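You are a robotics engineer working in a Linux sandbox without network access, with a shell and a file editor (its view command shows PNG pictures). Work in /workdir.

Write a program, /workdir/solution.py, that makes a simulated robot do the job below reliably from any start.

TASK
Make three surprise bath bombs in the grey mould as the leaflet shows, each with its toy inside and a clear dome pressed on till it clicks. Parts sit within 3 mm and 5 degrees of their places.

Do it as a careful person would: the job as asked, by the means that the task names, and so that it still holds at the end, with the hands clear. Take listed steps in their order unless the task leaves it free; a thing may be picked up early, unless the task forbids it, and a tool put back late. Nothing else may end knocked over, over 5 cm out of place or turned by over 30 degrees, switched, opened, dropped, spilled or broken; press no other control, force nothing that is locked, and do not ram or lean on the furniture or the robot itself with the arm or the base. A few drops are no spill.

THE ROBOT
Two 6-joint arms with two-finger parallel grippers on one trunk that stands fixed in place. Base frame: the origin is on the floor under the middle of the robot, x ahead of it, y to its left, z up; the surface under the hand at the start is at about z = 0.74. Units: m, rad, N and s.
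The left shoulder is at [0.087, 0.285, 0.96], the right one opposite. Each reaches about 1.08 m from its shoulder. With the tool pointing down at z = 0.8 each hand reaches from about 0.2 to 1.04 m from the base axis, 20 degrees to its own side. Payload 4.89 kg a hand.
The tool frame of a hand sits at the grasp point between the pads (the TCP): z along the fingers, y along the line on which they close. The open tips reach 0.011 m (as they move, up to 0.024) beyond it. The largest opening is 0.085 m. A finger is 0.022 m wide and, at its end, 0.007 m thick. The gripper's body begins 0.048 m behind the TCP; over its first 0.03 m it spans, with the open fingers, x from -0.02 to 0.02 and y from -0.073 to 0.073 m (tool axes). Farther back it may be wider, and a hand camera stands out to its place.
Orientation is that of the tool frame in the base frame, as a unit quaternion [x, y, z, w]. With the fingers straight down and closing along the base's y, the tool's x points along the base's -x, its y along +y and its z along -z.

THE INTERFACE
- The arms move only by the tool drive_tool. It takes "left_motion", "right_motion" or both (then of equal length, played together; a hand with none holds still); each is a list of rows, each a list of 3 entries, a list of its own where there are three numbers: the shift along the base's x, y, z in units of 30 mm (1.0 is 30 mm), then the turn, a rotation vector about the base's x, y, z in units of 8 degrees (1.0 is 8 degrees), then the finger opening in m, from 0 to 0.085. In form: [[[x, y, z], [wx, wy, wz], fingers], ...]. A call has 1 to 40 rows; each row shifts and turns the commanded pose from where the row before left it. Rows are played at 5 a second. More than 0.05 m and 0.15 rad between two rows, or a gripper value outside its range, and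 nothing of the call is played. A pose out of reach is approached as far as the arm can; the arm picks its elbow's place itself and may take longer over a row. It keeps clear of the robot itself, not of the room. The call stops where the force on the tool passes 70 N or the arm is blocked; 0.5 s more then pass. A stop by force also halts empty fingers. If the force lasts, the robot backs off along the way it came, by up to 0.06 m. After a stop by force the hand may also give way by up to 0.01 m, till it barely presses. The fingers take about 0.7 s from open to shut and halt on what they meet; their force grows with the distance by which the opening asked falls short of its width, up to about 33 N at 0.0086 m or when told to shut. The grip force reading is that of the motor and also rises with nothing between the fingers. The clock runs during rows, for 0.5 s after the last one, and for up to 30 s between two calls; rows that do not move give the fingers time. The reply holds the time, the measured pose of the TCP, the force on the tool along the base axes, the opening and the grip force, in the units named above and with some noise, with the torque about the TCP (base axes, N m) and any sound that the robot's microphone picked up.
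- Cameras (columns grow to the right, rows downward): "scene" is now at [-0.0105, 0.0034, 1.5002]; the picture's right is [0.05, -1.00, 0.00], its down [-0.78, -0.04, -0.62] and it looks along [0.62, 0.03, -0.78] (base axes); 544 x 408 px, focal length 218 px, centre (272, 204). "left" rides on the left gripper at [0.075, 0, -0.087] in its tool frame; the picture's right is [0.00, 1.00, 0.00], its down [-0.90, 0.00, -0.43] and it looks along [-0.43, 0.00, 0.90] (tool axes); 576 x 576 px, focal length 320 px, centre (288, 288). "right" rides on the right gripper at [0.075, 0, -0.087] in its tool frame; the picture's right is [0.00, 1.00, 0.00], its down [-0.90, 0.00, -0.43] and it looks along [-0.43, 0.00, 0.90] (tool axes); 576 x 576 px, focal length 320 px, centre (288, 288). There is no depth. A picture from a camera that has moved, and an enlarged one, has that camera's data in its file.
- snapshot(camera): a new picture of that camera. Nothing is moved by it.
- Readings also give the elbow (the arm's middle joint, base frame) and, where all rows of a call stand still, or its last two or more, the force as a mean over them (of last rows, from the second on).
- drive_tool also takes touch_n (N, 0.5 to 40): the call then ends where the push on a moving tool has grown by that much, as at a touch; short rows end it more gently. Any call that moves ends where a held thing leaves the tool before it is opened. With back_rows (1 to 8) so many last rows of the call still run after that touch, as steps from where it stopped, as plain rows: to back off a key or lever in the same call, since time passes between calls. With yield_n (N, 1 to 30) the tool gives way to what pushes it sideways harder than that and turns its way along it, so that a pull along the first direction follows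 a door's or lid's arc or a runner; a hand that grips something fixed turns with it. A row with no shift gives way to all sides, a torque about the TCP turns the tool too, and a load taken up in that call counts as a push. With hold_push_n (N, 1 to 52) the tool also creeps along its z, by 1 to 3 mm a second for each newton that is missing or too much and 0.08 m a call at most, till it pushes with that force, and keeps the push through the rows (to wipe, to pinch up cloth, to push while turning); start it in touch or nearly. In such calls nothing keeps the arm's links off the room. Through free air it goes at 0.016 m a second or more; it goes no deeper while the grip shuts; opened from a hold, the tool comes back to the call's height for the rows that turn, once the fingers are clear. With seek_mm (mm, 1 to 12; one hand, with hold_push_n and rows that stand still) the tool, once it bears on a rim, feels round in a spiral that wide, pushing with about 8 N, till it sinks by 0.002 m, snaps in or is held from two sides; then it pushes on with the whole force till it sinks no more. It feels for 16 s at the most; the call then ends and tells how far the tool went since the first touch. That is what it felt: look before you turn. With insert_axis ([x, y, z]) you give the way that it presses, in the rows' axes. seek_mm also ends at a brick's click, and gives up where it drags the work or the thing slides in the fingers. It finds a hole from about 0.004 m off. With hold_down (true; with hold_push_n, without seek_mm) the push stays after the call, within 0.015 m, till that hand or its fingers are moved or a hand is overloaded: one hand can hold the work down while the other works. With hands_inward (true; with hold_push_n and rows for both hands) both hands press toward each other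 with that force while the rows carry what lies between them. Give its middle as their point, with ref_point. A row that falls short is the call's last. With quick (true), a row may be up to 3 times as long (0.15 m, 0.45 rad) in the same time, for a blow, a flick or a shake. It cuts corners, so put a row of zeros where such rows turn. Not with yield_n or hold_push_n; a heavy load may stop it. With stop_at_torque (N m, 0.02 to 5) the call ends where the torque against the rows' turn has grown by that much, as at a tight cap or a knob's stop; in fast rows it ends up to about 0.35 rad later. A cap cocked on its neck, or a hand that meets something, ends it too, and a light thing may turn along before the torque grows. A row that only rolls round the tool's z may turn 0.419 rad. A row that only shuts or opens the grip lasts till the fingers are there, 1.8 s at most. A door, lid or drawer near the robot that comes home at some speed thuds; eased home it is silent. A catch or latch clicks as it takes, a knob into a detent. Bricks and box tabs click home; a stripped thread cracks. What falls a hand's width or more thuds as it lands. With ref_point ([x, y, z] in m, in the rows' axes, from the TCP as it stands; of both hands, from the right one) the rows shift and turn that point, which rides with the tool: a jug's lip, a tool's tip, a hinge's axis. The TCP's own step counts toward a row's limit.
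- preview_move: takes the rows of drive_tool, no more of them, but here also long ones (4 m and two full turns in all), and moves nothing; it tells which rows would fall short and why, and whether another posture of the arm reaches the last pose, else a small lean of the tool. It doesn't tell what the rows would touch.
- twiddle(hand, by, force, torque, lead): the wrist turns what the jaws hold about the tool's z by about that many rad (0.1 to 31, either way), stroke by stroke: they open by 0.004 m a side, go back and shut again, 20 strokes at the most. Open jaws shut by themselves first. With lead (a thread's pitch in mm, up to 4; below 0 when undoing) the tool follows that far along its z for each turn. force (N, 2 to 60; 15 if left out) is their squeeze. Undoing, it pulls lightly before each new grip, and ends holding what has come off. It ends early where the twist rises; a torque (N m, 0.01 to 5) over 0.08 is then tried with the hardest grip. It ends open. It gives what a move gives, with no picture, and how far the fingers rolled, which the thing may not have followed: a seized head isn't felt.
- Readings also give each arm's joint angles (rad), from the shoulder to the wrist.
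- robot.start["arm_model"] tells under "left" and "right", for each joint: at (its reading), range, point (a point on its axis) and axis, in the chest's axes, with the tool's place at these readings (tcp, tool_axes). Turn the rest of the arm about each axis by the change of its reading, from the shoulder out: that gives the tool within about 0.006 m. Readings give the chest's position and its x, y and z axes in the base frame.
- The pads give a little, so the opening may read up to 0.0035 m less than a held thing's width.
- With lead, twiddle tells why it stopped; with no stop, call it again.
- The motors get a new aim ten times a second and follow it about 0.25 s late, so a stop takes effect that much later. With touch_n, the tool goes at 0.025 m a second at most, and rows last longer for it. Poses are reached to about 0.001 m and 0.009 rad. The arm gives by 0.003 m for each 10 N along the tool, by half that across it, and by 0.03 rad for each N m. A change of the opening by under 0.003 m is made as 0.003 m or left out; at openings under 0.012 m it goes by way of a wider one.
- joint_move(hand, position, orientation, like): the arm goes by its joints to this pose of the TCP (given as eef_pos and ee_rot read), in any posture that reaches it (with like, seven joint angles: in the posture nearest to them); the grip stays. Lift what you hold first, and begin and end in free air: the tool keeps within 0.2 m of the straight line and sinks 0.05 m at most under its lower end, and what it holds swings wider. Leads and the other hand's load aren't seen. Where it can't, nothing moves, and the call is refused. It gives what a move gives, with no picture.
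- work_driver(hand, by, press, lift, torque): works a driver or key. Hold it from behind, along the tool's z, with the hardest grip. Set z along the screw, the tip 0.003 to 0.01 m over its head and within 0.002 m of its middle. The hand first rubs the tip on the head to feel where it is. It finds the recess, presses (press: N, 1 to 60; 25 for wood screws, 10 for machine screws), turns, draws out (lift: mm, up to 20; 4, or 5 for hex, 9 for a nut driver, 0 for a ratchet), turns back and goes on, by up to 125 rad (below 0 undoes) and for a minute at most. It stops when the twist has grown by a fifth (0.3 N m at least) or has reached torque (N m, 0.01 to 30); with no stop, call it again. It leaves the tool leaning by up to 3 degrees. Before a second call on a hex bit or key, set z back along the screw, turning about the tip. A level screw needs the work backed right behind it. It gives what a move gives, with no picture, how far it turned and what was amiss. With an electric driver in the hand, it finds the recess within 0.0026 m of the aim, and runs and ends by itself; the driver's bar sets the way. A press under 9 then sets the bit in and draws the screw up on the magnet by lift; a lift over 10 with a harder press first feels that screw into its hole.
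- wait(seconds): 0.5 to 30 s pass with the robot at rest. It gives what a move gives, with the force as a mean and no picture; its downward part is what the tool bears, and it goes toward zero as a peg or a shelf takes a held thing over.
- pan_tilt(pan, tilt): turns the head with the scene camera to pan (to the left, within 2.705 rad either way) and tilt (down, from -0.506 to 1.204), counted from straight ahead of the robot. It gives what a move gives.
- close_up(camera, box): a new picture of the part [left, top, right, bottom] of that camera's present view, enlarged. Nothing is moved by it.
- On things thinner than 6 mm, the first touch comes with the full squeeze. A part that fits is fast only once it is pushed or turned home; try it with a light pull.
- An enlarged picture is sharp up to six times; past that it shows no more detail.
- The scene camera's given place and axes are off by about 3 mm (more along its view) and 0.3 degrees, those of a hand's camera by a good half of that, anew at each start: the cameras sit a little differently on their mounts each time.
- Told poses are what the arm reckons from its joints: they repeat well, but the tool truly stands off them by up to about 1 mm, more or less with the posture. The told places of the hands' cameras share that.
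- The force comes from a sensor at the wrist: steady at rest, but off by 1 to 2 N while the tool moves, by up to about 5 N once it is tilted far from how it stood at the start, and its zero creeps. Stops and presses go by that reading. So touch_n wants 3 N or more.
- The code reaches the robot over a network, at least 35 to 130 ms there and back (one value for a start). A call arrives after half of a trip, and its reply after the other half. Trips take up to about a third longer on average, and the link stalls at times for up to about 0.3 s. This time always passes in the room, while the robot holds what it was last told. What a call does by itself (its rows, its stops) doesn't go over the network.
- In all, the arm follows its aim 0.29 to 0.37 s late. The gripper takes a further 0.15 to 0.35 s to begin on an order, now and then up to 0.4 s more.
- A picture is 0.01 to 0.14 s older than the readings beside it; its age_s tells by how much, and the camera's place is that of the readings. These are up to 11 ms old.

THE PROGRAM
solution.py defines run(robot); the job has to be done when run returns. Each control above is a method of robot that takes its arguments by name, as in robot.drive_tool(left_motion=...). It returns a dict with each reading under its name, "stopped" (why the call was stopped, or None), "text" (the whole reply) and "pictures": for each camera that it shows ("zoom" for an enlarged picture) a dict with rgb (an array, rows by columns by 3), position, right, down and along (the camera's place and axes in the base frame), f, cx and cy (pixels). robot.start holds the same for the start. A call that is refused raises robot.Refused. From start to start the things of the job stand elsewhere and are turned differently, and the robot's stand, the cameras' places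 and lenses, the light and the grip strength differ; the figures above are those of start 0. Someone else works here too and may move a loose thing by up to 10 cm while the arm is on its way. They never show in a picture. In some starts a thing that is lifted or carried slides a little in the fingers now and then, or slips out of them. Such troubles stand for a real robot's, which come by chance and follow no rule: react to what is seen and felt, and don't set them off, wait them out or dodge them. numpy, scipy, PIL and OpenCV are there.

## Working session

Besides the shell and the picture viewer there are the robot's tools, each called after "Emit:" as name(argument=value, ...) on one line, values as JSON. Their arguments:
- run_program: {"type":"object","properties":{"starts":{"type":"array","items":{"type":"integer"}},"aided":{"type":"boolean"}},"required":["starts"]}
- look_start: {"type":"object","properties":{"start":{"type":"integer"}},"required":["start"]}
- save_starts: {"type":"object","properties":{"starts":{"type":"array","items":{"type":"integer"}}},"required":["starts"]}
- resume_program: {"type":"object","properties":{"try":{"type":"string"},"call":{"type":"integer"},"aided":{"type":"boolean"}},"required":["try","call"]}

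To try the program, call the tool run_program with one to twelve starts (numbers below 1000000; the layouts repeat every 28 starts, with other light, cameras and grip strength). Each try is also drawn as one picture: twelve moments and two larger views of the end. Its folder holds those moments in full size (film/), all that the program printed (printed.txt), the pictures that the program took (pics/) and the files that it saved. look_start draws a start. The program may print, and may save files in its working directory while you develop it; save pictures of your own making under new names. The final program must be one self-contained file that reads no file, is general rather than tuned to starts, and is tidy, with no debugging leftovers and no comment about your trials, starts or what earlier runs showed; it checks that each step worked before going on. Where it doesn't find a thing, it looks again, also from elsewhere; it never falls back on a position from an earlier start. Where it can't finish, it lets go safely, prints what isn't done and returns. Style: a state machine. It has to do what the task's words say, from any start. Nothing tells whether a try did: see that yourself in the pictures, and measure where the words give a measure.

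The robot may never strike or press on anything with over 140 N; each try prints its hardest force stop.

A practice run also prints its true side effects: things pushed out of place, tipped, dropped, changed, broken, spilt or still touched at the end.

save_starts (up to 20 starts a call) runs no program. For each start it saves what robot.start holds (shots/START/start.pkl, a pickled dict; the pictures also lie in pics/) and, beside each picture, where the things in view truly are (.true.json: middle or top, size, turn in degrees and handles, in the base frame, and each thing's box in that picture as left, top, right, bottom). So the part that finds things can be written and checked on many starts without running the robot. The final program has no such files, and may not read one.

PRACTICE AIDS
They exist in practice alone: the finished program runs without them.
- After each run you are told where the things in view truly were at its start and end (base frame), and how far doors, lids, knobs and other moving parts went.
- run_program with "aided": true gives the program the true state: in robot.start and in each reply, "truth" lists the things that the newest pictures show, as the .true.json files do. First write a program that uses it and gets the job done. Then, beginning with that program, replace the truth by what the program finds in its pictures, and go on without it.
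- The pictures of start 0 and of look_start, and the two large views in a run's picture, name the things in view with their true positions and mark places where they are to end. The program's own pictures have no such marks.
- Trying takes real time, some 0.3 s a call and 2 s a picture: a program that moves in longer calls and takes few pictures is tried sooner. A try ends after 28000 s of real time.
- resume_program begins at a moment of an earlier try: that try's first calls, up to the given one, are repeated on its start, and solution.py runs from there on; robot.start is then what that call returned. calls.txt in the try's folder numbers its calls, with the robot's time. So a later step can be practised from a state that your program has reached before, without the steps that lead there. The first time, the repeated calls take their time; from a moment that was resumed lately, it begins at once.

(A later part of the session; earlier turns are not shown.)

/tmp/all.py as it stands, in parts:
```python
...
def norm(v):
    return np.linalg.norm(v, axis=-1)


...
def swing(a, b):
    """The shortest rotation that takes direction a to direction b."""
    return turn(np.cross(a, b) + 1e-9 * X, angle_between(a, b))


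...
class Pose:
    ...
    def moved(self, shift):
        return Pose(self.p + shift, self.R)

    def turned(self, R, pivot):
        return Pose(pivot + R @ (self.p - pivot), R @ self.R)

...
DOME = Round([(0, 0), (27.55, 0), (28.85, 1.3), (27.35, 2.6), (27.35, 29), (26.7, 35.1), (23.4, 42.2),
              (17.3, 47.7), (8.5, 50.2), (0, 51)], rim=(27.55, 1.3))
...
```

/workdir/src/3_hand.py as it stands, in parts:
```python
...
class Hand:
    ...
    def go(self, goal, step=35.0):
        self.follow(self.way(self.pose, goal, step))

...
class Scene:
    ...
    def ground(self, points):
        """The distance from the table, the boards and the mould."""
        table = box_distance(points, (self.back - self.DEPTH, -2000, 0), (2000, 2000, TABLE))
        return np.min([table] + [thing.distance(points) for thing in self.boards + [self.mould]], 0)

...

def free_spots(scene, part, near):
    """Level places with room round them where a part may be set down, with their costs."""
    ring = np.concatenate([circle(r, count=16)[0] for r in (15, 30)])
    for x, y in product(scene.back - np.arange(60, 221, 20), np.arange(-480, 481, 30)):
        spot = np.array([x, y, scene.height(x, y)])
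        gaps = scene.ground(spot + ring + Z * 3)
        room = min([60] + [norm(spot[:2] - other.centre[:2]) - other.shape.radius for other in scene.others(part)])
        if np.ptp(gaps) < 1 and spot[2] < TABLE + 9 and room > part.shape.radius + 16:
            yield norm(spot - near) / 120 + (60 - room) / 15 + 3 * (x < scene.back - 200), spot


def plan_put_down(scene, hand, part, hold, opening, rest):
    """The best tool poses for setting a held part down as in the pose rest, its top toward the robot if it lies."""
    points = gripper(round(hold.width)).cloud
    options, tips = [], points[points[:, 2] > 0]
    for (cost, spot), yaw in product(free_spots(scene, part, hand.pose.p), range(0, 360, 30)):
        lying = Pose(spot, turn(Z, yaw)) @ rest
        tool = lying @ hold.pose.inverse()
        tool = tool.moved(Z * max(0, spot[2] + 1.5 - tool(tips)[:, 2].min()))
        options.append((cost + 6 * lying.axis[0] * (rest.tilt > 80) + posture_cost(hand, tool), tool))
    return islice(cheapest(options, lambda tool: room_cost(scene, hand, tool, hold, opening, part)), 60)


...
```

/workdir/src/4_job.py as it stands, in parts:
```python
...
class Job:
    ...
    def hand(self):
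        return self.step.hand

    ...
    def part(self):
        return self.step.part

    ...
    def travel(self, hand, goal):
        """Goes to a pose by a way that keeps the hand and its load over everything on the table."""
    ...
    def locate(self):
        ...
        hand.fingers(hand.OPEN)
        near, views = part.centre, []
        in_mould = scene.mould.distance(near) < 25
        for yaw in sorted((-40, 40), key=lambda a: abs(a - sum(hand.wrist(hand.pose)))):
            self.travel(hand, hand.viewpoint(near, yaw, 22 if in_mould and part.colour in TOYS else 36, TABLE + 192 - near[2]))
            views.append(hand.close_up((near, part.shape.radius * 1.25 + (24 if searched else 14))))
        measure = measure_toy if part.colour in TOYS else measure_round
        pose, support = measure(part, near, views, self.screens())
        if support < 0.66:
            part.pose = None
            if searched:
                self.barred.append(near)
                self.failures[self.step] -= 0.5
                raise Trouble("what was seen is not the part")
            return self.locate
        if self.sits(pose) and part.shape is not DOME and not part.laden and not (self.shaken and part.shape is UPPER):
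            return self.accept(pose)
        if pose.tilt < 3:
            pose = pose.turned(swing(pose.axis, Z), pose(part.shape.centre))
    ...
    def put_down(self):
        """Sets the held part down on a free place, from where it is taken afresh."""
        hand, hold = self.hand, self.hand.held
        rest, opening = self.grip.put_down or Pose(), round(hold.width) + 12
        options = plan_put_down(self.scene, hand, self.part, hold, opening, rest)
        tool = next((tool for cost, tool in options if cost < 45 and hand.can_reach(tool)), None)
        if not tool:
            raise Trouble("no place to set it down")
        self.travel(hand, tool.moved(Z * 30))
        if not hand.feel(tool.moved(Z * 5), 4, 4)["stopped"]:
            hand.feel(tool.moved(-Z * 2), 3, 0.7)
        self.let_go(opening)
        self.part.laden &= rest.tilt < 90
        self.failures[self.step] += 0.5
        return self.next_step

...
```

```bash
cd /workdir; cat src/2_vision.py; cat dev/build.sh; cat dev/one.py; cat dev/e_drop.py; cat dev/wrap.py
```

```text
# ---------------------------------------------------------------- pictures

# Hue, its tolerance, least and greatest saturation.
COLOURS = {
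    "pink": (342, 12, 0.28, 0.68), "blue": (212, 20, 0.28, 0.85), "green": (122, 25, 0.22, 0.62),
    "yellow": (52, 8, 0.38, 0.78), "purple": (272, 25, 0.17, 0.45), "white": (0, 360, -1, 0.17),
    "duck": (50, 14, 0.72, 2), "fish": (24, 11, 0.60, 2), "frog": (120, 28, 0.40, 2),
    "wood": (44, 22, 0.14, 0.52)}
LOOK_ALIKES = {"frog": ["green"], "green": ["frog"], "duck": ["yellow"], "yellow": ["duck"], "white": [None],
               None: ["pink", "blue", "green", "white", "yellow", "purple"]}
GLARE = 0.965
TONE = np.float32([[0.6, 0.6, 0.6], [1.4, -1.4, 0], [0.8, 0.8, -1.6]])

Fit = namedtuple("Fit", "pose support")


def sample(image, pixels):
    flat = np.float32(pixels).reshape(-1, pixels.shape[-2], 2)
    values = cv2.remap(image, flat, None, cv2.INTER_LINEAR, borderMode=cv2.BORDER_REPLICATE)
    return values.reshape(pixels.shape[:-1] + image.shape[2:])


def likeness(rgb, colour, leeway=0):
    """From 0 to 1: how well each pixel matches a named colour, which may be paler by the leeway."""
    hsv = cv2.cvtColor(rgb.reshape(1, -1, 3), cv2.COLOR_RGB2HSV).reshape(rgb.shape)
    hue, tolerance, least, greatest = COLOURS[colour]
    margins = [(tolerance - np.abs(wrap(hsv[..., 0] - hue))) / 5, (hsv[..., 1] + leeway - least) / 0.08,
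               (greatest - hsv[..., 1]) / 0.08, (hsv[..., 2] - (0.3 if colour == "white" else 0.09)) / 0.05]
    return np.clip(0.5 + np.min(margins, 0), 0, 1)


class View:
    """One picture of a hand camera, with that hand's fingers masked out."""

    def __init__(self, picture, tool, opening, offset=np.zeros(3), gains=1):
        u, _, vt = np.linalg.svd(np.array([picture[k] for k in ("right", "down", "along")], float))
        self.axes, self.tool = u @ vt, tool
        self.eye = np.array(picture["position"]) * 1000 + tool.R @ offset
        self.f, self.middle = picture["f"], np.array([picture["cx"], picture["cy"]]) - 0.5
        self.raw = cv2.GaussianBlur(np.float32(picture["rgb"]) / 255, (0, 0), 0.6)
        self.rgb = np.minimum(self.raw * gains, np.min(gains))
        self.size = np.array(self.rgb.shape[1::-1])
        self.clear = np.zeros(self.rgb.shape[:2], np.float32)
        self.clear[3:-3, 3:-3] = 1
        for corners in Gripper(opening).in_view if opening is not None else ():
            hull = cv2.convexHull(np.int32(self.project(tool(corners))))
            cv2.fillConvexPoly(self.clear, hull, 0)
            cv2.polylines(self.clear, [hull], True, 0, int(2 + self.f / 60))

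    def project(self, points):
        q = (points - self.eye) @ self.axes.T
        return q[..., :2] / np.maximum(q[..., 2:], 1) * self.f + self.middle

    def shows(self, points):
        return sample(self.clear, self.project(points)) > 0.99

    def colours(self, points):
        return sample(self.rgb, self.project(points))

    @cached_property
    def tone(self):
        return cv2.GaussianBlur(np.sqrt(self.raw) @ TONE.T, (0, 0), 0.8)

    def dazzled(self, points, normals):
        """Where both sides of an edge are too bright for the camera to tell apart."""
        sides = [sample(self.raw, self.project(points + side * normals)) for side in (-1, 1)]
        return np.min(sides, (0, 2)) > GLARE

    @cached_property
    def least_edge(self):
        """The least change across an edge that stands out from the grain."""
        return max(0.012, 2.2 * float(np.median(norm(self.tone[3::4, ::4] - self.tone[:-3:4, ::4]))))

    def outline(self, shape, pose, screens=()):
        """The shape's visible edge points and their normals, in the base frame."""
        points, tangents = shape.outline(pose.local(self.eye))
        points = pose(points)
        seen = self.shows(points)
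        for thing in screens:
            seen &= ~shaded(thing.shape, thing.pose.local(points), thing.pose.local(self.eye))
        return points[seen], unit(np.cross(tangents @ pose.R.T, points - self.eye))[seen]

    def edges(self, points, normals, reach):
        """For each point, the way along its normal to the best edge, and how sure that edge is."""
        pixels = self.project(points)
        per_mm = self.project(points + normals) - pixels
        pixel = 1 / np.median(norm(per_mm))
        reach = max(reach, 2 * pixel)
        step = max(pixel / 2, reach / 30)
        gap, count = int(np.ceil(max(1.2 * pixel, 0.2) / step)), int(reach / step) + 1
        t = np.arange(-count - gap, count + gap + 1) * step
        line = pixels[:, None] + t[:, None] * per_mm[:, None]
        aside = (per_mm[:, ::-1] * (1, -1) * max(pixel, 0.2))[:, None]
        tones = sum(sample(self.tone, line + k * aside) for k in (-2, -1, 0, 1, 2)) / 5
        change, t = norm(tones[:, 2 * gap:] - tones[:, :-2 * gap]), t[gap + 1:-gap - 1]
        before, at, after = change[:, :-2], change[:, 1:-1], change[:, 2:]
        worth = ((at >= before) & (at > after)) * at / (at + 5 * self.least_edge) * np.exp(-(t / reach) ** 2)
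        best = np.arange(len(points)), worth.argmax(1)
        before, at, after = before[best], at[best], after[best]
        offset = t[best[1]] + step * np.clip((before - after) / (2 * (before + after - 2 * at) - 1e-9), -1, 1)
        return offset, np.clip(at / self.least_edge - 0.7, 0, 1) * (worth[best] > 0)

    def slide(self, points, normals, reach):
        """The shift across the line of sight that lays these edge points best on the picture's."""
        middle = points.mean(0)
        step = max(0.5, reach / 20, 0.8 * norm(middle - self.eye) / self.f)
        ticks = np.arange(-reach, reach + step / 2, step)
        shifts = np.array(list(product(ticks, ticks))) @ np.array(across(middle - self.eye))
        moves = (self.project(middle + shifts) - self.project(middle))[:, None]
        inner, outer = (sample(self.tone, self.project(points + s * step * normals) + moves) for s in (-1, 1))
        change = norm(inner - outer)
        return shifts[(change / (change + 4 * self.least_edge)).mean(1).argmax()]


def triangulate(views, points, guess):
    """The point nearest to the lines from each view's eye through its point."""
    A, b = np.eye(3) * 1e-3, guess * 1e-3
    for view, point in zip(views, points):
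        way = unit(point - view.eye)
        flat = np.eye(3) - np.outer(way, way)
        A, b = A + flat, b + flat @ point
    return np.linalg.solve(A, b)


def slide_onto(shape, pose, views, reach, screens=()):
    """Shifts a pose till the shape's outline lies on the edges in each view."""
    centre, used, points = pose(shape.centre), [], []
    for view in views:
        edge, normals = view.outline(shape, pose, screens)
        if len(edge) > 15:
            used.append(view)
            points.append(centre + view.slide(edge[::2], normals[::2], reach))
    return pose.moved(triangulate(used, points, centre) - centre)


def refine(shape, pose, views, slack, reaches=(2.5, 1.5, 1.0, 0.6, 0.6), screens=(), frame=np.eye(3),
           anchor=None):
    """Fits a shape to the edges in the views.

    slack holds how far it may lie from the anchor pose along and about the frame's axes. The
    fit's support is the share of the outline that lies on an edge; glare counts for part of one.
    """
    anchor, count = anchor or pose, 6 + 3 * len(views)
    spread = np.r_[slack, np.full(count - 6, 0.4 if len(views) > 1 else 1e-3)]
    drift, support = np.zeros((len(views), 3)), 0.0
    for reach in reaches:
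        centre, found = pose(shape.centre), []
        for i, view in enumerate(views):
            points, normals = view.outline(shape, pose.moved(drift[i]), screens)
            if len(points) < 15:
                continue
            row = np.zeros((len(points), count))
            row[:, :3], row[:, 6 + 3 * i:9 + 3 * i] = normals @ frame, normals
            row[:, 3:6] = np.radians(np.cross(points - centre, normals)) @ frame
            found.append((row, *view.edges(points, normals, reach), view.dazzled(points, normals)))
        if not found:
            return Fit(pose, 0.0)
        rows, offsets, sureness, dazzled = joined(found)
        sureness *= ~dazzled
        off_anchor = np.r_[(centre - anchor(shape.centre)) @ frame, turn_vector(pose.R @ anchor.R.T) @ frame,
                           drift.ravel()]
        pixel = np.mean([norm(centre - view.eye) / view.f for view in views])
        change = np.zeros(count)
        for scale in np.maximum(reach * np.array([0.6, 0.35, 0.25]), 0.4 * pixel):
            weight = sureness / (1 + ((offsets - rows @ change) / scale) ** 2) * 600 * len(views) / len(rows)
            change = np.linalg.solve(rows.T * weight @ rows + np.diag(spread ** -2.0),
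                                     rows.T * weight @ offsets - off_anchor / spread ** 2)
        pose = pose.turned(turn(frame @ change[3:6], norm(change[3:6])), centre).moved(frame @ change[:3])
        drift += change[6:].reshape(-1, 3)
        on_edge = np.abs(offsets - rows @ change) < max(reach / 2, 0.8 * pixel)
        support = float(np.mean(sureness * on_edge + 0.55 * dazzled))
    return Fit(pose, support)


def slide_level(shape, pose, view, reach, screens=()):
    """Shifts a pose at its own height till the shape's outline lies on the edges in a view."""
    centre = pose(shape.centre)
    sight = slide_onto(shape, pose, [view], reach, screens)(shape.centre) - view.eye
    return pose.moved(view.eye + sight * (centre[2] - view.eye[2]) / sight[2] - centre)


def find_again(thing, view, screens):
    """Fits a thing that should not have moved to a new view."""
    starts = (thing.pose, slide_level(thing.shape, thing.pose, view, 3, screens))
    fits = [refine(thing.shape, start, [view], (2, 2, 0.1, 0.1, 0.1, 0.1), screens=screens) for start in starts]
    return fits[fits[1].support > fits[0].support + 0.03]


def colour_share(thing, pose, views, screens=()):
    """How much of what lies just inside the thing's outline has its colour; glare counts half."""
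    shares, centre = [], pose(thing.shape.centre)
    for view in views:
        points, _ = view.outline(thing.shape, pose, screens)
        points = centre + 0.75 * (points - centre)
        if len(points):
            glare = sample(view.raw, view.project(points)).max(-1) > GLARE
            shares += list(np.maximum(likeness(view.colours(points), thing.colour, 0.06), glare / 2)[view.shows(points)])
    return float(np.mean(shares)) if shares else 0.0


def measure_round(thing, near, views, screens=()):
    """The pose of a shell or dome near a point; one that fits badly upright is tried tipped over."""
    shape, upright = thing.shape, Pose(near - thing.shape.centre)
    best = Fit(upright, 0.0)
    tips = [(tip, bearing) for tip, step in ((0, 360), (25, 60), (180, 360), (90, 30), (140, 60))
            for bearing in range(0, 360, step)]
    for tip, bearing in tips:
        start = upright.turned(turn(turn(Z, bearing) @ X, tip), near)
        start = slide_onto(shape, start, views, 26 if tip else 14, screens)
        for reaches in ((1.5, 1.5, 1, 0.6, 0.6), (4, 3, 2, 1.5, 1, 0.6, 0.6)):
            fit = refine(shape, start, views, (4, 4, 4, 15, 15, 15), reaches, screens)
            if fit.support > best.support + 0.01:
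                best = fit
        if best.support > 0.8:
            break
    if thing.colour and colour_share(thing, best.pose, views, screens) < 0.3:
        return Fit(upright, 0.0)
    return best


def toy_patches(thing, view, near, leeway):
    """The toy's colour patch in a view at each roll: its middle, the axes and the patches."""
    middle = near
    for size in (1.7, 1.2, 1.2):
        way = unit(middle - view.eye)
        frame = np.transpose([*across(way), way])
        points = middle + size * PATCH @ frame.T
        weights = likeness(view.colours(points), thing.colour, leeway) * view.shows(points)
        labels, count = ndimage.label(ndimage.binary_dilation(weights.reshape(41, 41) > 0.5))
        if not count:
            return None
        weights *= labels.ravel() == 1 + np.argmax(ndimage.sum(weights, labels.ravel(), np.arange(count) + 1))
        middle = weights @ points / weights.sum()
    frames = np.array([frame @ turn(Z, roll) for roll in range(0, 360, 10)])
    patches = likeness(view.colours(middle + PATCH @ frames.transpose(0, 2, 1)), thing.colour, leeway)
    return middle, frames, np.array([soften(patch) for patch in patches])


def toy_guesses(thing, near, views, leeway):
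    """The likeliest poses of a toy, by comparing its colour patch in the views with its portraits."""
    for _ in range(2):
        seen = [toy_patches(thing, view, near, leeway) for view in views]
        if any(s is None for s in seen):
            return
        near = triangulate(views, [s[0] for s in seen], near)
    frames, middles, portraits = thing.shape.portraits
    turns = (seen[0][1][None] @ frames.transpose(0, 2, 1)[:, None]).reshape(-1, 3, 3)
    mismatch, chosen, tried = 0, [], []
    for _, axes, patches in seen:
        table = (portraits ** 2).sum(1)[:, None] + (patches ** 2).sum(1) - 2 * portraits @ patches.T
        way = (axes[0][:, 2] @ turns @ frames[:, :, 2].T).argmax(1)
        roll = (np.einsum("nij,nj->ni", turns, frames[way, :, 0]) @ axes[:, :, 0].T).argmax(1)
        mismatch = mismatch + table[way, roll]
        chosen.append(way)
    for i in np.argsort(mismatch)[:300]:
        if all(np.trace(turns[i].T @ R) < 2.7 for R in tried) and len(tried) < 5:
            tried.append(turns[i])
            origins = [s[0] - turns[i] @ middles[way[i]] for s, way in zip(seen, chosen)]
            yield Pose(triangulate(views, origins, np.mean(origins, 0)), turns[i])


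def measure_toy(thing, near, views, screens=()):
    """The pose of a toy that may lie any way up, from its colour patch and then its edges."""
    shape, best = thing.shape, Fit(Pose(near - thing.shape.centre), 0.0)
    upright = (slide_onto(shape, Pose(near - shape.centre, turn(Z, yaw)), views, 8, screens)
               for yaw in range(0, 360, 20))
    for guesses in (*(toy_guesses(thing, near, views, leeway) for leeway in (0, 0.13, 0.26)), upright):
        for guess in guesses:
            fit = refine(shape, guess, views, (3, 3, 3, 15, 15, 15), (2, 1.5, 1, 1, 0.6, 0.6), screens)
            if fit.support > best.support and colour_share(thing, fit.pose, views, screens) > 0.3:
                best = fit
        if best.support > 0.85:
            break
    return best


def white_balance(view):
    """The gains that take out a camera's colour cast, judged by how it shows its own black fingers."""
    fingers = view.raw[cv2.erode(1 - view.clear, np.ones((25, 25))) > 0]
    tint = fingers[np.abs(fingers.max(1) - 0.22) < 0.18].mean(0) / (1.05, 1, 0.95)
    return np.float32((tint[1] / tint) ** 0.65)


def camera_error(view, opening):
    """Where the camera truly sits, from how it sees its own pads: (offset, support)."""
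    hand, fits = Gripper(opening), []
    for depth in (-5, 0, 5):
< truncated lines 289-303 >
...t = np.zeros(points.shape, np.float32), np.full(points.shape[:2], np.inf)
        for view in views:
            pixels, distance = view.project(points), norm(points - view.eye)
            better = (sample(view.clear, pixels) > 0.99) & (distance < np.minimum(nearest, 1.8 * (view.eye[2] - z)))
            self.rgb[better], nearest[better] = sample(view.rgb, pixels)[better], distance[better]
        self.seen = np.float32(np.isfinite(nearest))

    @staticmethod
    def shifted(layer, by):
        """The layer as read at an offset from each cell."""
        return cv2.warpAffine(layer, np.float32([[1, 0, -by[1]], [0, 1, -by[0]]]), layer.shape[::-1])

    def mean_in_ring(self, layer, inner, outer):
        r = np.hypot(*np.ogrid[-outer:outer + 1, -outer:outer + 1])
        kernel = np.float32((r >= inner) & (r <= outer))
        return cv2.filter2D(layer * self.seen, -1, kernel / kernel.sum(), borderType=cv2.BORDER_CONSTANT)

    def blobs(self, colour, inner, outer):
        """How well each cell is the middle of a spot of that colour and size."""
        layer = likeness(self.rgb, colour)
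        around = self.mean_in_ring(layer + 0.6 * (1 - self.seen), outer, outer + 6)
        return self.mean_in_ring(layer, 0, inner) - 1.5 * around

    def rims(self, radius, flattenings=()):
        """How well each cell is the middle of a thin, pale ring, round or so much flattened."""
        pale = np.log(self.rgb[..., 2] + 0.03) - 0.6 * np.log(self.rgb[..., 0] + 0.03)
        inside, ridges = cv2.erode(self.seen, np.ones((13, 13))), []
        for bearing in range(0, 180, 15):
            out, along, _ = turn(Z, bearing).T
            line = sum(self.shifted(pale, k * along) for k in (-3, -1, 1, 3)) / 4
            ridge = line - np.maximum(self.shifted(line, 3.5 * out), self.shifted(line, -3.5 * out))
            ridge = np.clip((ridge - 0.01) / 0.05, 0, 1) * inside
            ridge = np.max([self.shifted(ridge, k * out) * (1 - 0.1 * abs(k)) for k in range(-3, 4)], 0)
            ridges += [(ridge, out), (ridge, -out)]
        ovals = [np.eye(3)] + [np.eye(3) - flattening * np.outer(way, way)
                               for flattening in flattenings for way in circle(1, count=12)[0][:6]]
        return np.max([sum(self.shifted(ridge, radius * oval @ unit(oval @ out)) for ridge, out in ridges)
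                       for oval in ovals], 0) / len(ridges)

    def peaks(self, score, least, spacing, count):
        """The best places of a score, as (score, (x, y))."""
        found, score = [], score.copy()
        while len(found) < count and score.max() > least:
            cell = np.unravel_index(score.argmax(), score.shape)
            found.append((float(score[cell]), self.LOW + np.array(cell, float)))
            cv2.circle(score, (int(cell[1]), int(cell[0])), spacing, -1, -1)
        return found

    def match(self, terms, yaws, allowed):
        """The best level pose for a pattern of (colour, points, weight), and its score."""
        layers = {colour: cv2.blur(likeness(self.rgb, colour) * self.seen, (7, 7))[::3, ::3].copy()
                  for colour, _, _ in terms}
        best = Fit(None, -np.inf)
        for yaw in yaws:
            score = sum(self.shifted(layers[colour], turn(Z, yaw) @ point / 3) * (weight / len(points))
                        for colour, points, weight in terms for point in points)
            score[~allowed[::3, ::3]] = -np.inf
            cell = np.unravel_index(score.argmax(), score.shape)
            if score[cell] > best.support:
                best = Fit(Pose((*(self.LOW + 3 * np.array(cell)), TABLE), turn(Z, yaw)), float(score[cell]))
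        return best


def find_board(chart, views, side):
    terms = [("wood", rectangle(*(BOARD.HALF - 6), 0, 6)[0], 1), ("wood", rectangle(*(BOARD.HALF + 6), 0, 6)[0], -1)]
    pose, score = chart.match(terms, range(-12, 13, 3), side * chart.CELLS[..., 1] > 60)
    return refine(BOARD, pose, views, (5, 5, 0.01, 0.01, 0.01, 4), (6, 4, 3)).pose if score > 0.4 else None


def find_mould(chart, allowed):
    terms = [("white", rectangle(*(MOULD.HALF - 6), 0, 4)[0], 0.4),
             ("white", rectangle(*(MOULD.HALF + 7), 0, 4)[0], -0.4)]
    terms += [(colour, [dot], 0.2) for (colour, _, _), dot in zip(RECIPE, MOULD.DOTS)]
    pose, score = chart.match(terms, range(0, 360, 4), allowed)
    return pose if score > 0.42 else None


def find_leaflet_foot(chart, beyond):
    """The x at which the pale leaflet begins behind the boards."""
    pale = np.median(chart.rgb[:, np.abs(chart.CELLS[0, :, 1]) < 170, 1], 1)
    rise = ndimage.uniform_filter1d(pale, 5)[6:] - ndimage.uniform_filter1d(pale, 5)[:-6]
    x = chart.CELLS[3:-3, 0, 0]
    return float(x[np.argmax(np.where((x > beyond + 5) & (x < beyond + 45), rise, -1))])


# What the leaflet shows for each cup: lower shell (as the dot), toy, upper shell.
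RECIPE = [("pink", "duck", "white"), ("blue", "fish", "yellow"), ("green", "frog", "purple")]
TOYS = {"duck": DUCK, "fish": FISH, "frog": FROG}
TOY_HEADING = -30
#!/bin/bash
# build.sh [final | [state.pkl|-] [experiment.py]]
cd /workdir
cat src/[0-9]*.py > solution.py
if [ "$1" != final ]; then
  cat dev/wrap.py >> solution.py
  [ -n "$1" ] && [ "$1" != - ] && echo "_RESUME = '/workdir/$1'" >> solution.py
  [ -n "$2" ] && cat $2 >> solution.py
fi
python3 -c "import ast;ast.parse(open('solution.py').read())" && python3 -m pyflakes solution.py 2>/dev/null | head; wc -l solution.py
_next = Job.next_step
def _one(self):
    if _ST.setdefault("seated", len(self.scene.seated)) < len(self.scene.seated): return None
    return _next(self)
Job.next_step = _one
_load0 = _load
def _load(path, spy):
    import glob
    here = np.array(spy.start["right_eef_pos"] + spy.start["left_eef_pos"]) * 1000
    def dist(p):
        j = _load0(p, spy); return norm(np.r_[j.right.pose.p, j.left.pose.p] - here) + abs(_ST["t"] - spy.start["time_s"])
    return _load0(min(path.split("+"), key=dist), spy)

_drive0 = Hand.drive; _RNG = []; _DROPPED = set()
def _drive(self, poses, **options):
    if not _RNG: _RNG.append(np.random.default_rng(int(abs(self.robot.start["pictures"]["scene"]["position"][0]) * 1e7) + _SEED))
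    rng = _RNG[0]
    key = (len(_JOB[0].scene.seated) if _JOB and _JOB[0].scene else 0, _ST["state"])
    if self.held and _ST["state"] in ("aim", "set_in") and key not in _DROPPED and len(poses) < 39:
        _DROPPED.add(key)
        if rng.random() < (0.33 if _ST["state"] == "aim" else 0.07):
            k = int(len(poses) * rng.random() ** 0.6); rows = self.rows(poses[:k + 4])
            for row in rows[k:]: row[2] = (self.width + 5) / 1000
            self.read(self.robot.drive_tool(**{self.name + "_motion": rows + [[[0, 0, 0], [0, 0, 0], rows[-1][2]]] * 2}))
            self.held = None; self.asked = round(self.width)
            raise Trouble("DROP at %s" % poses[min(k + 1, len(poses) - 1)].p.round())
    return _drive0(self, poses, **options)
Hand.drive = _drive
_JOB = []; _SEED = 0
def _exp(job): _JOB.append(job); Job.run(job)
_EXP = _exp


# ======== practice logging (never part of the final file)
import pickle, time, sys, os
np.set_printoptions(precision=1, suppress=True, linewidth=200)
_LOG = open("log.txt", "w"); _ST = dict(t=0, truth=[], n=0, state="", job=None, last=None, calls=0)
def _log(*a): print("%4.0f #%d" % (_ST["t"], _ST["calls"]), *a, file=_LOG, flush=True)
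_print = print
def print(*a, **k):
    if "file" not in k:
        _log("PRINT", *a)
        if str(a[0]).startswith("   "): return
        a = ("%.0f" % _ST["t"],) + a
    _print(*a, **k)
class _Spy:
    def __init__(s, r): s.r = r; s.start = r.start; s.Refused = r.Refused
    def __getattr__(s, n):
        def call(**k):
            out = getattr(s.r, n)(**k); _ST["t"] = out.get("time_s", _ST["t"]); _ST["calls"] += 1
            if out.get("truth") is not None: _ST["truth"] = out["truth"]; _track(out["truth"])
            if n == "drive_tool":
                h = "left" if "left_motion" in k else "right"; _ST["last"] = out
                snd = [l for l in out["text"].splitlines() if l.startswith("heard")]
                if out["stopped"] or snd or "touch_n" in k and _ST["state"] != "grasp":
                    _log("   drive", np.array(out[h + "_eef_pos"]) * 1000, "F", out[h + "_contact_force"], "w %.1f" % (out[h + "_width"] * 1000), (out["stopped"] or "")[:110], snd or "")
            return out
        return call
_CUPS = [{}, {}, {}]
def _track(T):
    M = [t for t in T if "cup mould" in t["name"]]
    if not M: return
    m = Pose(np.array(M[0]["centre"]) * 1000, turn(Z, M[0]["yaw"]))
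    for cup, rec in zip(MOULD.CUPS, _CUPS):
        now = {}
        for t in T:
            kind = {"lower": "L", "upper": "U", "tiny ": "T", "mould": "D"}.get(t["name"][:5])
            d = m.local(np.array(t["centre"]) * 1000) - cup
            if kind and norm(d[:2]) < 14 and t["centre"][2] < 0.792: now[kind] = (norm(d[:2]), round(t["centre"][2] * 1000), t.get("tilt"), wrap(t["yaw"] - M[0]["yaw"]), t["name"][9:])
        rec.update(now)
        if "T" in now and "L" in rec: rec["ref"] = rec["L"][3]
def _verdict(spy):
    if spy.snapshot(camera="scene").get("truth") is None: return
    out = []
    for rec, row in zip(_CUPS, RECIPE):
        bad = [(k, rec.get(k)) for k, z in zip("LTUD", (761, 770, 783, 777)) if k not in rec or rec[k][0] > 2.6 or abs(rec[k][1] - z) > 0 or rec[k][2] > 1]
        if "T" in rec and "ref" in rec: out.append("%s %.1fmm %+.0f%+.0f" % (rec["T"][4], rec["T"][0], wrap(rec["T"][3] + 30), wrap(rec["L"][3] - rec["ref"])))
        if bad: out.append("BAD %s" % bad)
    print("VERDICT", " | ".join(out))
def _true(shape, pose):
    key = {LOWER: "lower", UPPER: "upper", DOME: "mould dome", DUCK: "duck", FISH: "fish", FROG: "frog", MOULD: "cup mould"}.get(shape)
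    T = [t for t in _ST["truth"] if key and key in t["name"]]
    if not T: return ""
    c = pose(Z * 10.5 if isinstance(shape, Toy) else Z * 8.75 if shape is MOULD else shape.centre); t = min(T, key=lambda t: norm(np.array(t["centre"]) * 1000 - c))
    return "err %s true t%s y%s" % (c - np.array(t["centre"]) * 1000, t.get("tilt"), t.get("yaw"))
def _save(tag, views, shape, pose, screens=()):
    ims = []
    for v in views:
        im = np.uint8(v.raw * 255 * (0.6 + 0.4 * v.clear[..., None]))
        for p in v.project(v.outline(shape, pose, screens)[0]): cv2.circle(im, (int(p[0] * 16), int(p[1] * 16)), 18, (255, 0, 255), -1, cv2.LINE_AA, 4)
        ims.append(im)
    _ST["n"] += 1; cv2.imwrite("f%03d_%s.jpg" % (_ST["n"], tag), np.hstack(ims)[..., ::-1]); return "f%03d" % _ST["n"]
_depth = [0]
def _wrapfit(f, get):
    def g(*a, **k):
        _depth[0] += 1
        try: fit = f(*a, **k)
        finally: _depth[0] -= 1
        shape, views, screens = get(*a, **k)
        if not _depth[0] and not isinstance(shape, Gripper):
            _log("   fit", _save(_ST["state"], views, shape, fit.pose, screens), type(shape).__name__, fit.pose.p, "t%.1f y%.1f s%.2f" % (fit.pose.tilt, fit.pose.yaw, fit.support), _true(shape, fit.pose))
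        return fit
    return g
refine = _wrapfit(refine, lambda shape, pose, views, slack, reaches=0, screens=(), **k: (shape, views, screens))
measure_round = _wrapfit(measure_round, lambda thing, near, views, screens=(), **k: (thing.shape, views, screens))
measure_toy = _wrapfit(measure_toy, lambda thing, near, views, screens=(), **k: (thing.shape, views, screens))
def _state(name):
    f = getattr(Job, name)
    def g(self, *a, **k):
        _ST["state"] = name
        if name == "next_step": _dump(self)
        if name not in ("next_step",): _log(name.upper(), self.part.name if self.step else "", ("w %.1f" % self.hand.width) if self.step else "")
        if name == "grasp":
            t = self.part.pose @ self.grip.hold.pose.inverse()
            _log("   tool", t.p, "lean %.0f roll %.0f open %d width %.0f room %.1f" % (angle_between(t.axis, -Z), self.hand.wrist(t)[1], self.grip.opening, self.grip.hold.width, room_cost(self.scene, self.hand, t, self.grip.hold, self.grip.opening, self.part)), "turning" if self.grip.put_down else "")
        if name == "set_in": _log("   goal", a[0].p, "aside", a[1][:2], "lean %.1f" % angle_between(a[0].axis, -Z), "held", self.hand.held.pose.p, "planned", self.grip.hold.pose.p)
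        out = f(self, *a, **k)
        if name == "calibrate": _log("   offsets", self.left.camera_offset, self.right.camera_offset, "back", self.scene.back, [(p.name[:8], p.pose and p.pose.p.round()) for p in self.scene.parts])
        return out
    setattr(Job, name, g)
for _n in ("survey calibrate next_step review locate approach grasp put_down aim set_in check adjust press recover finish search search_mould").split():
    if hasattr(Job, _n): _state(_n)
_accept = Job.accept
def _acc(self, pose):
    c = self.seat().p
    _log("   off", self.off_seat(pose), "%.1f %.1f" % (wrap(pose.yaw - self.seat().yaw) * (self.part.colour in TOYS), pose.tilt), "cam", self.hand.camera_offset,
         [(t["name"][:5], round(t["centre"][2] * 1000), t.get("tilt")) for t in _ST["truth"] if norm(np.array(t["centre"][:2]) * 1000 - c[:2]) < 5])
    return _accept(self, pose)
Job.accept = _acc
_find = find_again
def find_again(thing, view, screens):
    _depth[0] += 1
    try: fit = _find(thing, view, screens)
    finally: _depth[0] -= 1
    _log("   fit", _save(_ST["state"], [view], thing.shape, fit.pose, screens), type(thing.shape).__name__, fit.pose.p, "t%.1f y%.1f s%.2f" % (fit.pose.tilt, fit.pose.yaw, fit.support), _true(thing.shape, fit.pose))
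    return fit
_RESUME = None; _EXP = None
_NAMED = "LOWER UPPER DOME DUCK FISH FROG MOULD BOARD".split()
class _P(pickle.Pickler):
    def persistent_id(s, o):
        if isinstance(o, _Spy): return "robot"
        if isinstance(o, type) and globals().get(o.__name__) is o and o.__module__ == Job.__module__: return o.__name__
        for n in _NAMED:
            if o is globals()[n]: return n
def _dump(job):
    for h in (job.left, job.right): h.lens.rgb = h.lens.raw = h.lens.clear = None
    keep, job.scene.open_table = job.scene.open_table, None
    with open("state_%d.pkl" % _ST["calls"], "wb") as f: _P(f).dump((job, _ST["calls"], _ST["t"]))
    job.scene.open_table = keep
def _load(path, spy):
    class U(pickle.Unpickler):
        def persistent_load(s, n): return spy if n == "robot" else globals()[n]
    job, _ST["calls"], _ST["t"] = U(open(path, "rb")).load()
    for h in (job.left, job.right): h.gains = getattr(h, 'gains', 1)
    job.missed = []; job.shaken = getattr(job, 'shaken', False)
    for p in job.scene.parts: p.laden = getattr(p, 'laden', False)
    job.scene.open_table = Scene(job.scene.boards, job.scene.mould, job.scene.back).open_table
    return job
def run(robot):
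    t0 = time.time(); spy = _Spy(robot)
    if _RESUME:
        job = _load(_RESUME, spy); job.survey = job.next_step
        if 'left_eef_pos' in spy.start: job.left.read(spy.start); job.right.read(spy.start)
    else: job = Job(spy)
    (_EXP or Job.run)(job); _verdict(spy)
```

```bash
cd /workdir; cat src/1_shapes.py; cat dev/sub.py
```

```text
"""Makes three surprise bath bombs in the grey mould.

The hand cameras find each part by its colour and measure it by fitting its shape to the
edges in close-ups. The left hand sets the shells, the right hand the toys and the domes.
Lengths are in mm and angles in degrees.
"""
from collections import Counter, namedtuple
from functools import cached_property, lru_cache
from heapq import heappop, heappush
from itertools import islice, product

import cv2
import numpy as np
from scipy import ndimage
from scipy.spatial.transform import Rotation

TABLE = 740.0
X, Y, Z = np.eye(3)


# ---------------------------------------------------------------- geometry

def norm(v):
    return np.linalg.norm(v, axis=-1)


def unit(v):
    v = np.asarray(v, float)
    return v / (norm(v)[..., None] + 1e-12)


def turn(axis, angle):
    return Rotation.from_rotvec(np.radians(angle) * unit(axis)).as_matrix()


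def turn_vector(R):
    return np.degrees(Rotation.from_matrix(R).as_rotvec())


def angle_between(a, b):
    return float(np.degrees(np.arccos(np.clip(unit(a) @ unit(b), -1, 1))))


def swing(a, b):
    """The shortest rotation that takes direction a to direction b."""
    return turn(np.cross(a, b) + 1e-9 * X, angle_between(a, b))


def across(direction):
    """Two unit vectors that make a right-handed frame with the direction."""
    first = unit(np.cross(direction, (0.31, 0.53, 0.79)))
    return first, np.cross(unit(direction), first)


def wrap(angle):
    return (angle + 180) % 360 - 180


def circle(radius, centre=(0, 0, 0), count=48):
    """Points and tangents of a level circle."""
    a = np.linspace(0, 2 * np.pi, count, endpoint=False)
    out = np.stack([np.cos(a), np.sin(a), 0 * a], 1)
    return centre + radius * out, np.cross(Z, out)


def segment(a, b, count):
    """Points and tangents of a straight line."""
    return np.linspace(a, b, count + 2)[1:-1], np.tile(unit(np.subtract(b, a)), (count, 1))


def rectangle(half_x, half_y, z, count):
    corners = [(sx * half_x, sy * half_y, z) for sx, sy in ((1, 1), (-1, 1), (-1, -1), (1, -1))]
    return joined([segment(corners[i - 1], corners[i], count) for i in range(4)])


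def joined(pairs):
    return tuple(np.concatenate(column) for column in zip(*pairs))


def along_loop(corners, step):
    """Evenly spaced points round a closed polygon, with the side that each lies on."""
    corners = np.asarray(corners, float)
    sides = np.roll(corners, -1, 0) - corners
    ends = np.cumsum(norm(sides))
    s = np.arange(0, ends[-1], step)
    i = np.searchsorted(ends, s, side="right")
    return corners[i] + unit(sides[i]) * (s - ends[i] + norm(sides[i]))[:, None], sides[i]


def box_distance(points, low, high):
    d = np.maximum(np.subtract(low, points), np.subtract(points, high))
    return norm(np.maximum(d, 0)) + np.minimum(d.max(-1), 0)


class Pose:
    """Position and rotation of a frame; calling it maps points out of that frame."""

    def __init__(self, p=(0, 0, 0), R=np.eye(3)):
        self.p, self.R = np.array(p, float), R

    def __call__(self, points):
        return np.asarray(points, float) @ self.R.T + self.p

    def __matmul__(self, other):
        return Pose(self(other.p), self.R @ other.R)

    def local(self, points):
        return (np.asarray(points, float) - self.p) @ self.R

    def inverse(self):
        return Pose(-self.p @ self.R, self.R.T)

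    def moved(self, shift):
        return Pose(self.p + shift, self.R)

    def turned(self, R, pivot):
        return Pose(pivot + R @ (self.p - pivot), R @ self.R)

    @property
    def axis(self):
        return self.R[:, 2]

    @property
    def tilt(self):
        return angle_between(self.axis, Z)

    @property
    def yaw(self):
        level = swing(self.axis, Z) @ self.R
        return float(np.degrees(np.arctan2(level[1, 0], level[0, 0])))


# ---------------------------------------------------------------- shapes
# A shape has its origin at the middle of its foot. outline(eye) gives the points and
# tangents of the edges seen from there, distance(points) how far points lie outside it.

class Round:
    """A body of revolution, given by its section as (radius, height) corners."""

    def __init__(self, section, creases=(), rim=None):
        self.section, self.creases, self.rim = np.array(section, float), creases, rim
        self.radius, self.height = self.section.max(0)
        self.centre = Z * self.height / 2
        self.skin = np.concatenate([circle(r, Z * z, 96)[0] for r, z in section if r > 0])
        self.cloud = self.skin[::4]

    @cached_property
    def _field(self):
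        solid = np.zeros((800, 800), np.uint8)
        for side in (1, -1):
            corners = np.round((self.section * (side, 1) + (80, 50)) * 5).astype(np.int32)
            cv2.fillPoly(solid, [corners], 1)
        return (ndimage.distance_transform_edt(1 - solid) - ndimage.distance_transform_edt(solid)) / 5

    def distance(self, points):
        at = np.stack([points[..., 2] + 50, norm(points[..., :2]) + 80]) * 5
        row, column = np.clip(at + 0.5, 0, 799).astype(int)
        return self._field[row, column]

    def outline(self, eye):
        sight = unit(self.centre - eye)
        rays = self.skin - eye
        flat = rays @ np.transpose(across(sight)) / (rays @ sight)[:, None]
        hull = cv2.convexHull(np.float32(flat * 1000), returnPoints=False)[:, 0]
        points, tangents = along_loop(self.skin[hull], 2.0)
        edges = [(points, unit(tangents))]
        for r, z in self.creases:
            points, tangents = circle(r, Z * z)
            seen = ~shaded(self, points, eye)
            edges.append((points[seen], tangents[seen]))
        if self.rim:
            r, thickness = self.rim
            points, tangents = circle(r, Z * thickness, 60)
            out = unit(np.cross(tangents, points - eye)) * thickness
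            edges += [(points + out, tangents), (points - out, tangents)]
        return joined(edges)


class Toy:
    """A figure of ellipsoids (centre, radii, pitch, of the body's colour), paired where y > 0.

    It rests and is gripped like an eight-sided prism that tapers above its shoulder.
    """

    HALF = np.array([11.5, 8.5])
    SHOULDER, height, radius = 14.0, 21.0, 14.5
    centre = Z * 10
    cloud = np.array([(sx * x * scale, sy * y * scale, z) for z, scale in ((0, 1), (7, 1), (14, 1), (21, 0.6))
                      for x, y in ((11.5, 3.5), (4.8, 8.5)) for sx in (1, -1) for sy in (1, -1)])

    def __init__(self, shift, blobs):
        blobs = [((x + shift, y * side, z), *rest) for (x, y, z), *rest in blobs
                 for side in ((1, -1) if y else (1,))]
        self.centres = np.array([b[0] for b in blobs], float)
        self.squeeze = np.array([turn(Y, b[2]).T / np.array(b[1])[:, None] for b in blobs])
        self.coloured = np.array([b[3] for b in blobs])

    def distance(self, points):
        return np.minimum(box_distance(points, (*-self.HALF, 0), (*self.HALF, self.SHOULDER)),
                          box_distance(points, (-8, -6, 0), (8, 6, self.height)))

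    def outline(self, eye):
        edges = []
        for i, (centre, squeeze) in enumerate(zip(self.centres, self.squeeze)):
            stretch, seen_from = np.linalg.inv(squeeze), squeeze @ (eye - centre)
            frame = stretch @ np.transpose([*across(seen_from), unit(seen_from)])
            lift = 1 / norm(seen_from)
            points, tangents = circle(np.sqrt(1 - lift ** 2), Z * lift, int(8 + 3 * np.linalg.norm(stretch)))
            edges.append((points @ frame.T + centre, unit(tangents @ frame.T), np.full(len(points), i)))
        points, tangents, owner = joined(edges)
        start = (points - self.centres[:, None]) @ self.squeeze.transpose(0, 2, 1)
        way = (eye - points) @ self.squeeze.transpose(0, 2, 1)
        nearest = np.clip(-(start * way).sum(-1) / (way * way).sum(-1), 0, 1)
        covered = norm(start + nearest[..., None] * way) < 1.03
        covered[owner, np.arange(len(owner))] = False
        seen = ~covered.any(0)
        return points[seen], tangents[seen]

    def paint(self, origins, way):
        """Whether parallel rays from these origins meet the body's colour first."""
        start = (origins - self.centres[:, None]) @ self.squeeze.transpose(0, 2, 1)
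        way = (self.squeeze @ way)[:, None]
        a, b = (way * way).sum(-1), (start * way).sum(-1)
        root = b * b - a * ((start * start).sum(-1) - 1)
        depth = np.where(root > 0, (-b - np.sqrt(np.abs(root))) / a, np.inf)
        return (root > 0).any(0) & self.coloured[depth.argmin(0)]

    @cached_property
    def portraits(self):
        """The toy's colour patch from all round: view axes, the patch's middle, the patch."""
        i = np.arange(360) + 0.5
        z, a = 1 - i / 180, i * np.pi * (3 - 5 ** 0.5)
        ways = np.stack([np.sqrt(1 - z * z) * np.cos(a), np.sqrt(1 - z * z) * np.sin(a), z], 1)
        frames, middles, patches = [], [], []
        for way in ways:
            frame = np.transpose([*across(way), way])
            grid = PATCH @ frame.T
            middle = self.centre + grid[self.paint(self.centre + grid, way)].mean(0)
            frames.append(frame)
            middles.append(middle)
            patches.append(soften(self.paint(middle + grid, way)))
        return np.array(frames), np.array(middles), np.array(patches)


class Mould:
    """The plate with three cups; a dot of colour lies before each."""

    HALF, TOP, FLOOR, RING = np.array([125.0, 46.0]), 11.5, 7.5, 17.5
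    CUPS = [np.array([x, 6.0, 0.0]) for x in (-80, 0, 80)]
    DOTS = [np.array([x, -35.0, 12.0]) for x in (-80, 0, 80)]
    centre, radius = Z * TOP, 135.0
    _edges = joined([rectangle(*HALF + 0.9, TOP, 30)] + [circle(7.35, dot, 20) for dot in DOTS]
                    + [circle(22.4, cup + Z * 17.5, 40) for cup in CUPS])

    def outline(self, eye):
        return self._edges

    def distance(self, points):
        r = np.min([norm((points - cup)[..., :2]) for cup in self.CUPS], 0)
        plate = box_distance(points, (*-self.HALF, -20), (*self.HALF, self.TOP))
        ring = box_distance(np.stack([r, points[..., 2]], -1), (22.4, 0), (25.4, self.RING))
        return np.minimum(np.maximum(plate, np.minimum(22.4 - r, points[..., 2] - self.FLOOR)), ring)


class Board:
    HALF, TOP = np.array([100.0, 132.0]), 7.5
    centre, radius = Z * TOP, 166.0

    def outline(self, eye):
        return rectangle(*self.HALF, self.TOP, 30)

    def distance(self, points):
        return box_distance(points, (*-self.HALF, -20), (*self.HALF, self.TOP))


class Gripper:
    """The hand at one opening, in the tool frame."""

    centre = np.zeros(3)

    def __init__(self, opening):
        a, t = opening / 2, tip_reach(opening)
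        fingers = [(-11, 11, [(a, t), (a + 7, t), (a + 7, t - 38), (a, t - 38)]),
                   (-9, 9, [(a + 7, t - 6), (a + 14.5, t - 6), (a + 14.5, t - 45), (a + 7, t - 45)]),
                   (-19, 19, [(a, t - 39), (a + 16, t - 38), (min(a + 34, 73), t - 52),
                              (73, -80), (73, -97), (6, -97)])]
        self.prisms = [(x0, x1, np.multiply(section, (side, 1))) for x0, x1, section in fingers for side in (1, -1)]
        self.prisms += [(x0, x1, [(-y, z0), (y, z0), (y, z1), (-y, z1)]) for x0, x1, y, z0, z1 in (
            (-16, 16, 35, -56, -108),       # palm
            (38, 102, 15, -88, -130),       # camera
            (-55, -27, 18, -90, -130),      # connector
            (-38, 38, 38, -104, -230))]     # body and wrist
        self.opening, self.tip = opening, t

    @property
    def in_view(self):
        """The corners of each piece that the hand's own camera sees."""
        return [np.array([(x, *corner) for x in (x0, x1) for corner in section])
                for x0, x1, section in self.prisms[:7]]

    @cached_property
    def cloud(self):
        points = []
        for i, (x0, x1, section) in enumerate(self.prisms):
            step = 7 if i < 4 else 16
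            loop = np.concatenate([section, along_loop(section, step)[0], [np.mean(section, 0)]])
            points += [np.insert(loop, 0, x, 1) for x in np.linspace(x0, x1, 2 + int((x1 - x0) / step))]
        return np.concatenate(points)

    def outline(self, eye):
        """The edges of the two pads that stand out best; their corners are rounded."""
        edges, t, r = [], self.tip, 4.75
        a = np.linspace(0.1, 1.5, 8)
        for side in (1, -1):
            y = side * (self.opening / 2 + 0.3)
            near = np.array([11 - r + r * np.cos(np.pi / 6), y, t - r / 2])
            edges += [segment((-11, y, t - r), (-11, y, t - 26), 16),
                      segment((r - 11, y, t), (11 - r, y, t), 12),
                      segment(near + Y * side * 0.5, near + Y * side * 6.5, 10),
                      (np.stack([r - 11 - r * np.cos(a), y + 0 * a, t - r + r * np.sin(a)], 1),
                       np.stack([np.sin(a), 0 * a, np.cos(a)], 1))]
        return joined(edges)


def tip_reach(opening):
    """How far the fingertips stand beyond the tool point."""
    return 11 + (np.sqrt(57.15 ** 2 - (opening / 2 - 4.9) ** 2) - 43) * 0.94


@lru_cache(maxsize=None)
def gripper(opening):
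    return Gripper(opening)


def shaded(shape, points, eye):
    """Which points the shape hides from the eye, all in the shape's frame."""
    steps = np.geomspace(1, 110, 22)[:, None, None]
    return (shape.distance(points + steps * unit(eye - points)) < -0.35).any(0)


def soften(patch):
    side = int(len(PATCH) ** 0.5)
    return cv2.GaussianBlur(np.float32(patch).reshape(side, side), (0, 0), 0.7).ravel()


PATCH = np.array([(u, v, 0) for v, u in product(np.linspace(-16, 16, 41), repeat=2)])
BOWL = [(0, 0), (12, 0), (15.5, 2), (17.7, 4), (19.6, 6), (20.9, 8), (22.1, 10), (23, 12),
        (23.45, 14), (24, 16), (24, 24)]
LOWER = Round(BOWL + [(18.5, 24), (17.2, 27.5), (15, 27.5), (15, 12), (0, 12)],
              creases=[(24, 24), (14.9, 27.5), (14.9, 12)])
UPPER = Round([(r, 24 - z) for r, z in BOWL] + [(18.6, 0), (17, 4), (15, 4), (15, 12), (0, 12)],
              creases=[(24, 0), (18.6, 0)])
DOME = Round([(0, 0), (27.55, 0), (28.85, 1.3), (27.35, 2.6), (27.35, 29), (26.7, 35.1), (23.4, 42.2),
              (17.3, 47.7), (8.5, 50.2), (0, 51)], rim=(27.55, 1.3))
DUCK = Toy(-1, [((0, 0, 6), (11, 8.5, 6), 0, True), ((5, 0, 15.5), (5.5, 5.5, 5.5), 0, True),
                ((-8.5, 0, 10.5), (4, 3.5, 2.5), 40, True), ((10.6, 0, 14.6), (3.4, 3, 1.35), 0, False),
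                ((8.2, 3.8, 17.3), (1, 1, 1), 0, False)])
FISH = Toy(2, [((1, 0, 9), (9.5, 7.5, 8.5), 0, True), ((0, 0, 17.6), (5.5, 1.5, 3.9), 0, True),
               ((-10.5, 0, 12.55), (4.5, 1.5, 3), 40, True), ((-10.5, 0, 6.6), (4.5, 1.5, 3), -40, True),
               ((-1, 5.1, 1.5), (4, 4, 1.3), 0, True), ((7, 5, 11.5), (1.1, 1.1, 1.1), 0, False)])
FROG = Toy(-1, [((0, 0, 7), (10, 8.5, 7), 0, True), ((5, 0, 13), (7, 8, 5), 0, True),
                ((-3, 7, 4), (5.5, 2.5, 4), 0, True), ((8, 6, 1.5), (3, 2, 1.5), 0, True),
                ((6, 4.5, 18.3), (2.8, 2.8, 2.8), 0, False), ((7.9, 4.6, 18.4), (1.3, 1.3, 1.3), 0, False)])
MOULD, BOARD = Mould(), Board()


class Thing:
    """Something on the table, with the pose in which it was last seen."""

    def __init__(self, name, shape, colour=None, pose=None):
        self.name, self.shape, self.colour, self.pose = name, shape, colour, pose
        self.laden = False      # a toy has fallen into it and has to be tipped out

    @property
    def centre(self):
        return self.pose(self.shape.centre)

    def distance(self, points):
        return self.shape.distance(self.pose.local(points))

def sub(f, *pairs):
    f="/workdir/src/"+f if "/" not in f else f
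    s=open(f).read()
    for a,b in pairs:
        assert s.count(a)==1, (f, a, s.count(a))
        s=s.replace(a,b)
    open(f,"w").write(s)
```

```bash
cd /workdir; cp -r src /tmp/src_048; python3 - <<'E'
import sys; sys.path.insert(0,'dev'); from sub import sub
sub('4_job.py',
("""        if support < 0.66:
            part.pose = None
""","""        gap = scene.ground(pose(part.shape.cloud)).min()
        is_tipped_dome = part.shape is DOME and pose.tilt > 45 and abs(gap) < 3      # its edges are faint
        if support < (0.5 if is_tipped_dome else 0.66) or gap < -6:
            part.pose = None
"""),
("""        self.travel(hand, tool.moved(Z * 30))
        if not hand.feel""","""        if self.part.laden:     # it is tipped only low over the place, so that the toy stays near
            self.travel(hand, tool.turned(swing(tool.axis, -Z), tool(hold.pose(hold.shape.centre))).moved(Z * 18))
            hand.go(tool.moved(Z * 12))
        else:
            self.travel(hand, tool.moved(Z * 30))
        if not hand.feel"""))
sub('3_hand.py',
('''def free_spots(scene, part, near):
    """Level places with room round them where a part may be set down, with their costs."""
''','''def free_spots(scene, hand, part):
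    """Level places with room round them where a part may be set down, with their costs.

    The best lie about the middle of the hand's own board, but not where the part was just taken from.
    """
    middle = scene.boards[hand.side < 0].centre
'''),
("""            yield norm(spot - near) / 120 + (60 - room) / 15 + 3 * (x < scene.back - 200), spot
""","""            cost = norm(spot - middle) / 120 + (60 - room) / 15 + 3 * (x < scene.back - 200)
            yield cost + 2 * (norm(spot - hand.pose.p) < 60), spot
"""),
("free_spots(scene, part, hand.pose.p)","free_spots(scene, hand, part)"))
E
ls runs/045_start118 | grep pkl; ls runs/046* runs/047* runs/048* | grep pkl; dev/build.sh runs/045_start118/state_543.pkl+/workdir/runs/045_start114/state_317.pkl+/workdir/runs/045_start117/state_164.pkl+/workdir/runs/045_start115/state_258.pkl+/workdir/runs/037_start84/state_293.pkl dev/one.py
```

```text
state_118.pkl
state_133.pkl
state_144.pkl
state_164.pkl
state_190.pkl
state_204.pkl
state_23.pkl
state_246.pkl
state_260.pkl
state_275.pkl
state_290.pkl
state_310.pkl
state_330.pkl
state_356.pkl
state_382.pkl
state_396.pkl
state_424.pkl
state_438.pkl
state_466.pkl
state_48.pkl
state_492.pkl
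state_497.pkl
state_523.pkl
state_528.pkl
state_543.pkl
state_562.pkl
state_580.pkl
state_73.pkl
state_98.pkl
state_543.pkl
state_565.pkl
state_586.pkl
state_604.pkl
state_620.pkl
state_638.pkl
state_317.pkl
state_325.pkl
state_335.pkl
state_341.pkl
state_360.pkl
state_364.pkl
state_368.pkl
state_388.pkl
state_413.pkl
state_438.pkl
state_463.pkl
state_488.pkl
state_513.pkl
state_538.pkl
state_563.pkl
state_588.pkl
state_603.pkl
state_610.pkl
state_615.pkl
state_619.pkl
state_623.pkl
state_164.pkl
state_169.pkl
state_189.pkl
state_209.pkl
state_226.pkl
state_245.pkl
state_271.pkl
state_275.pkl
state_279.pkl
state_298.pkl
state_316.pkl
state_320.pkl
state_325.pkl
state_329.pkl
state_333.pkl
1851 solution.py
```

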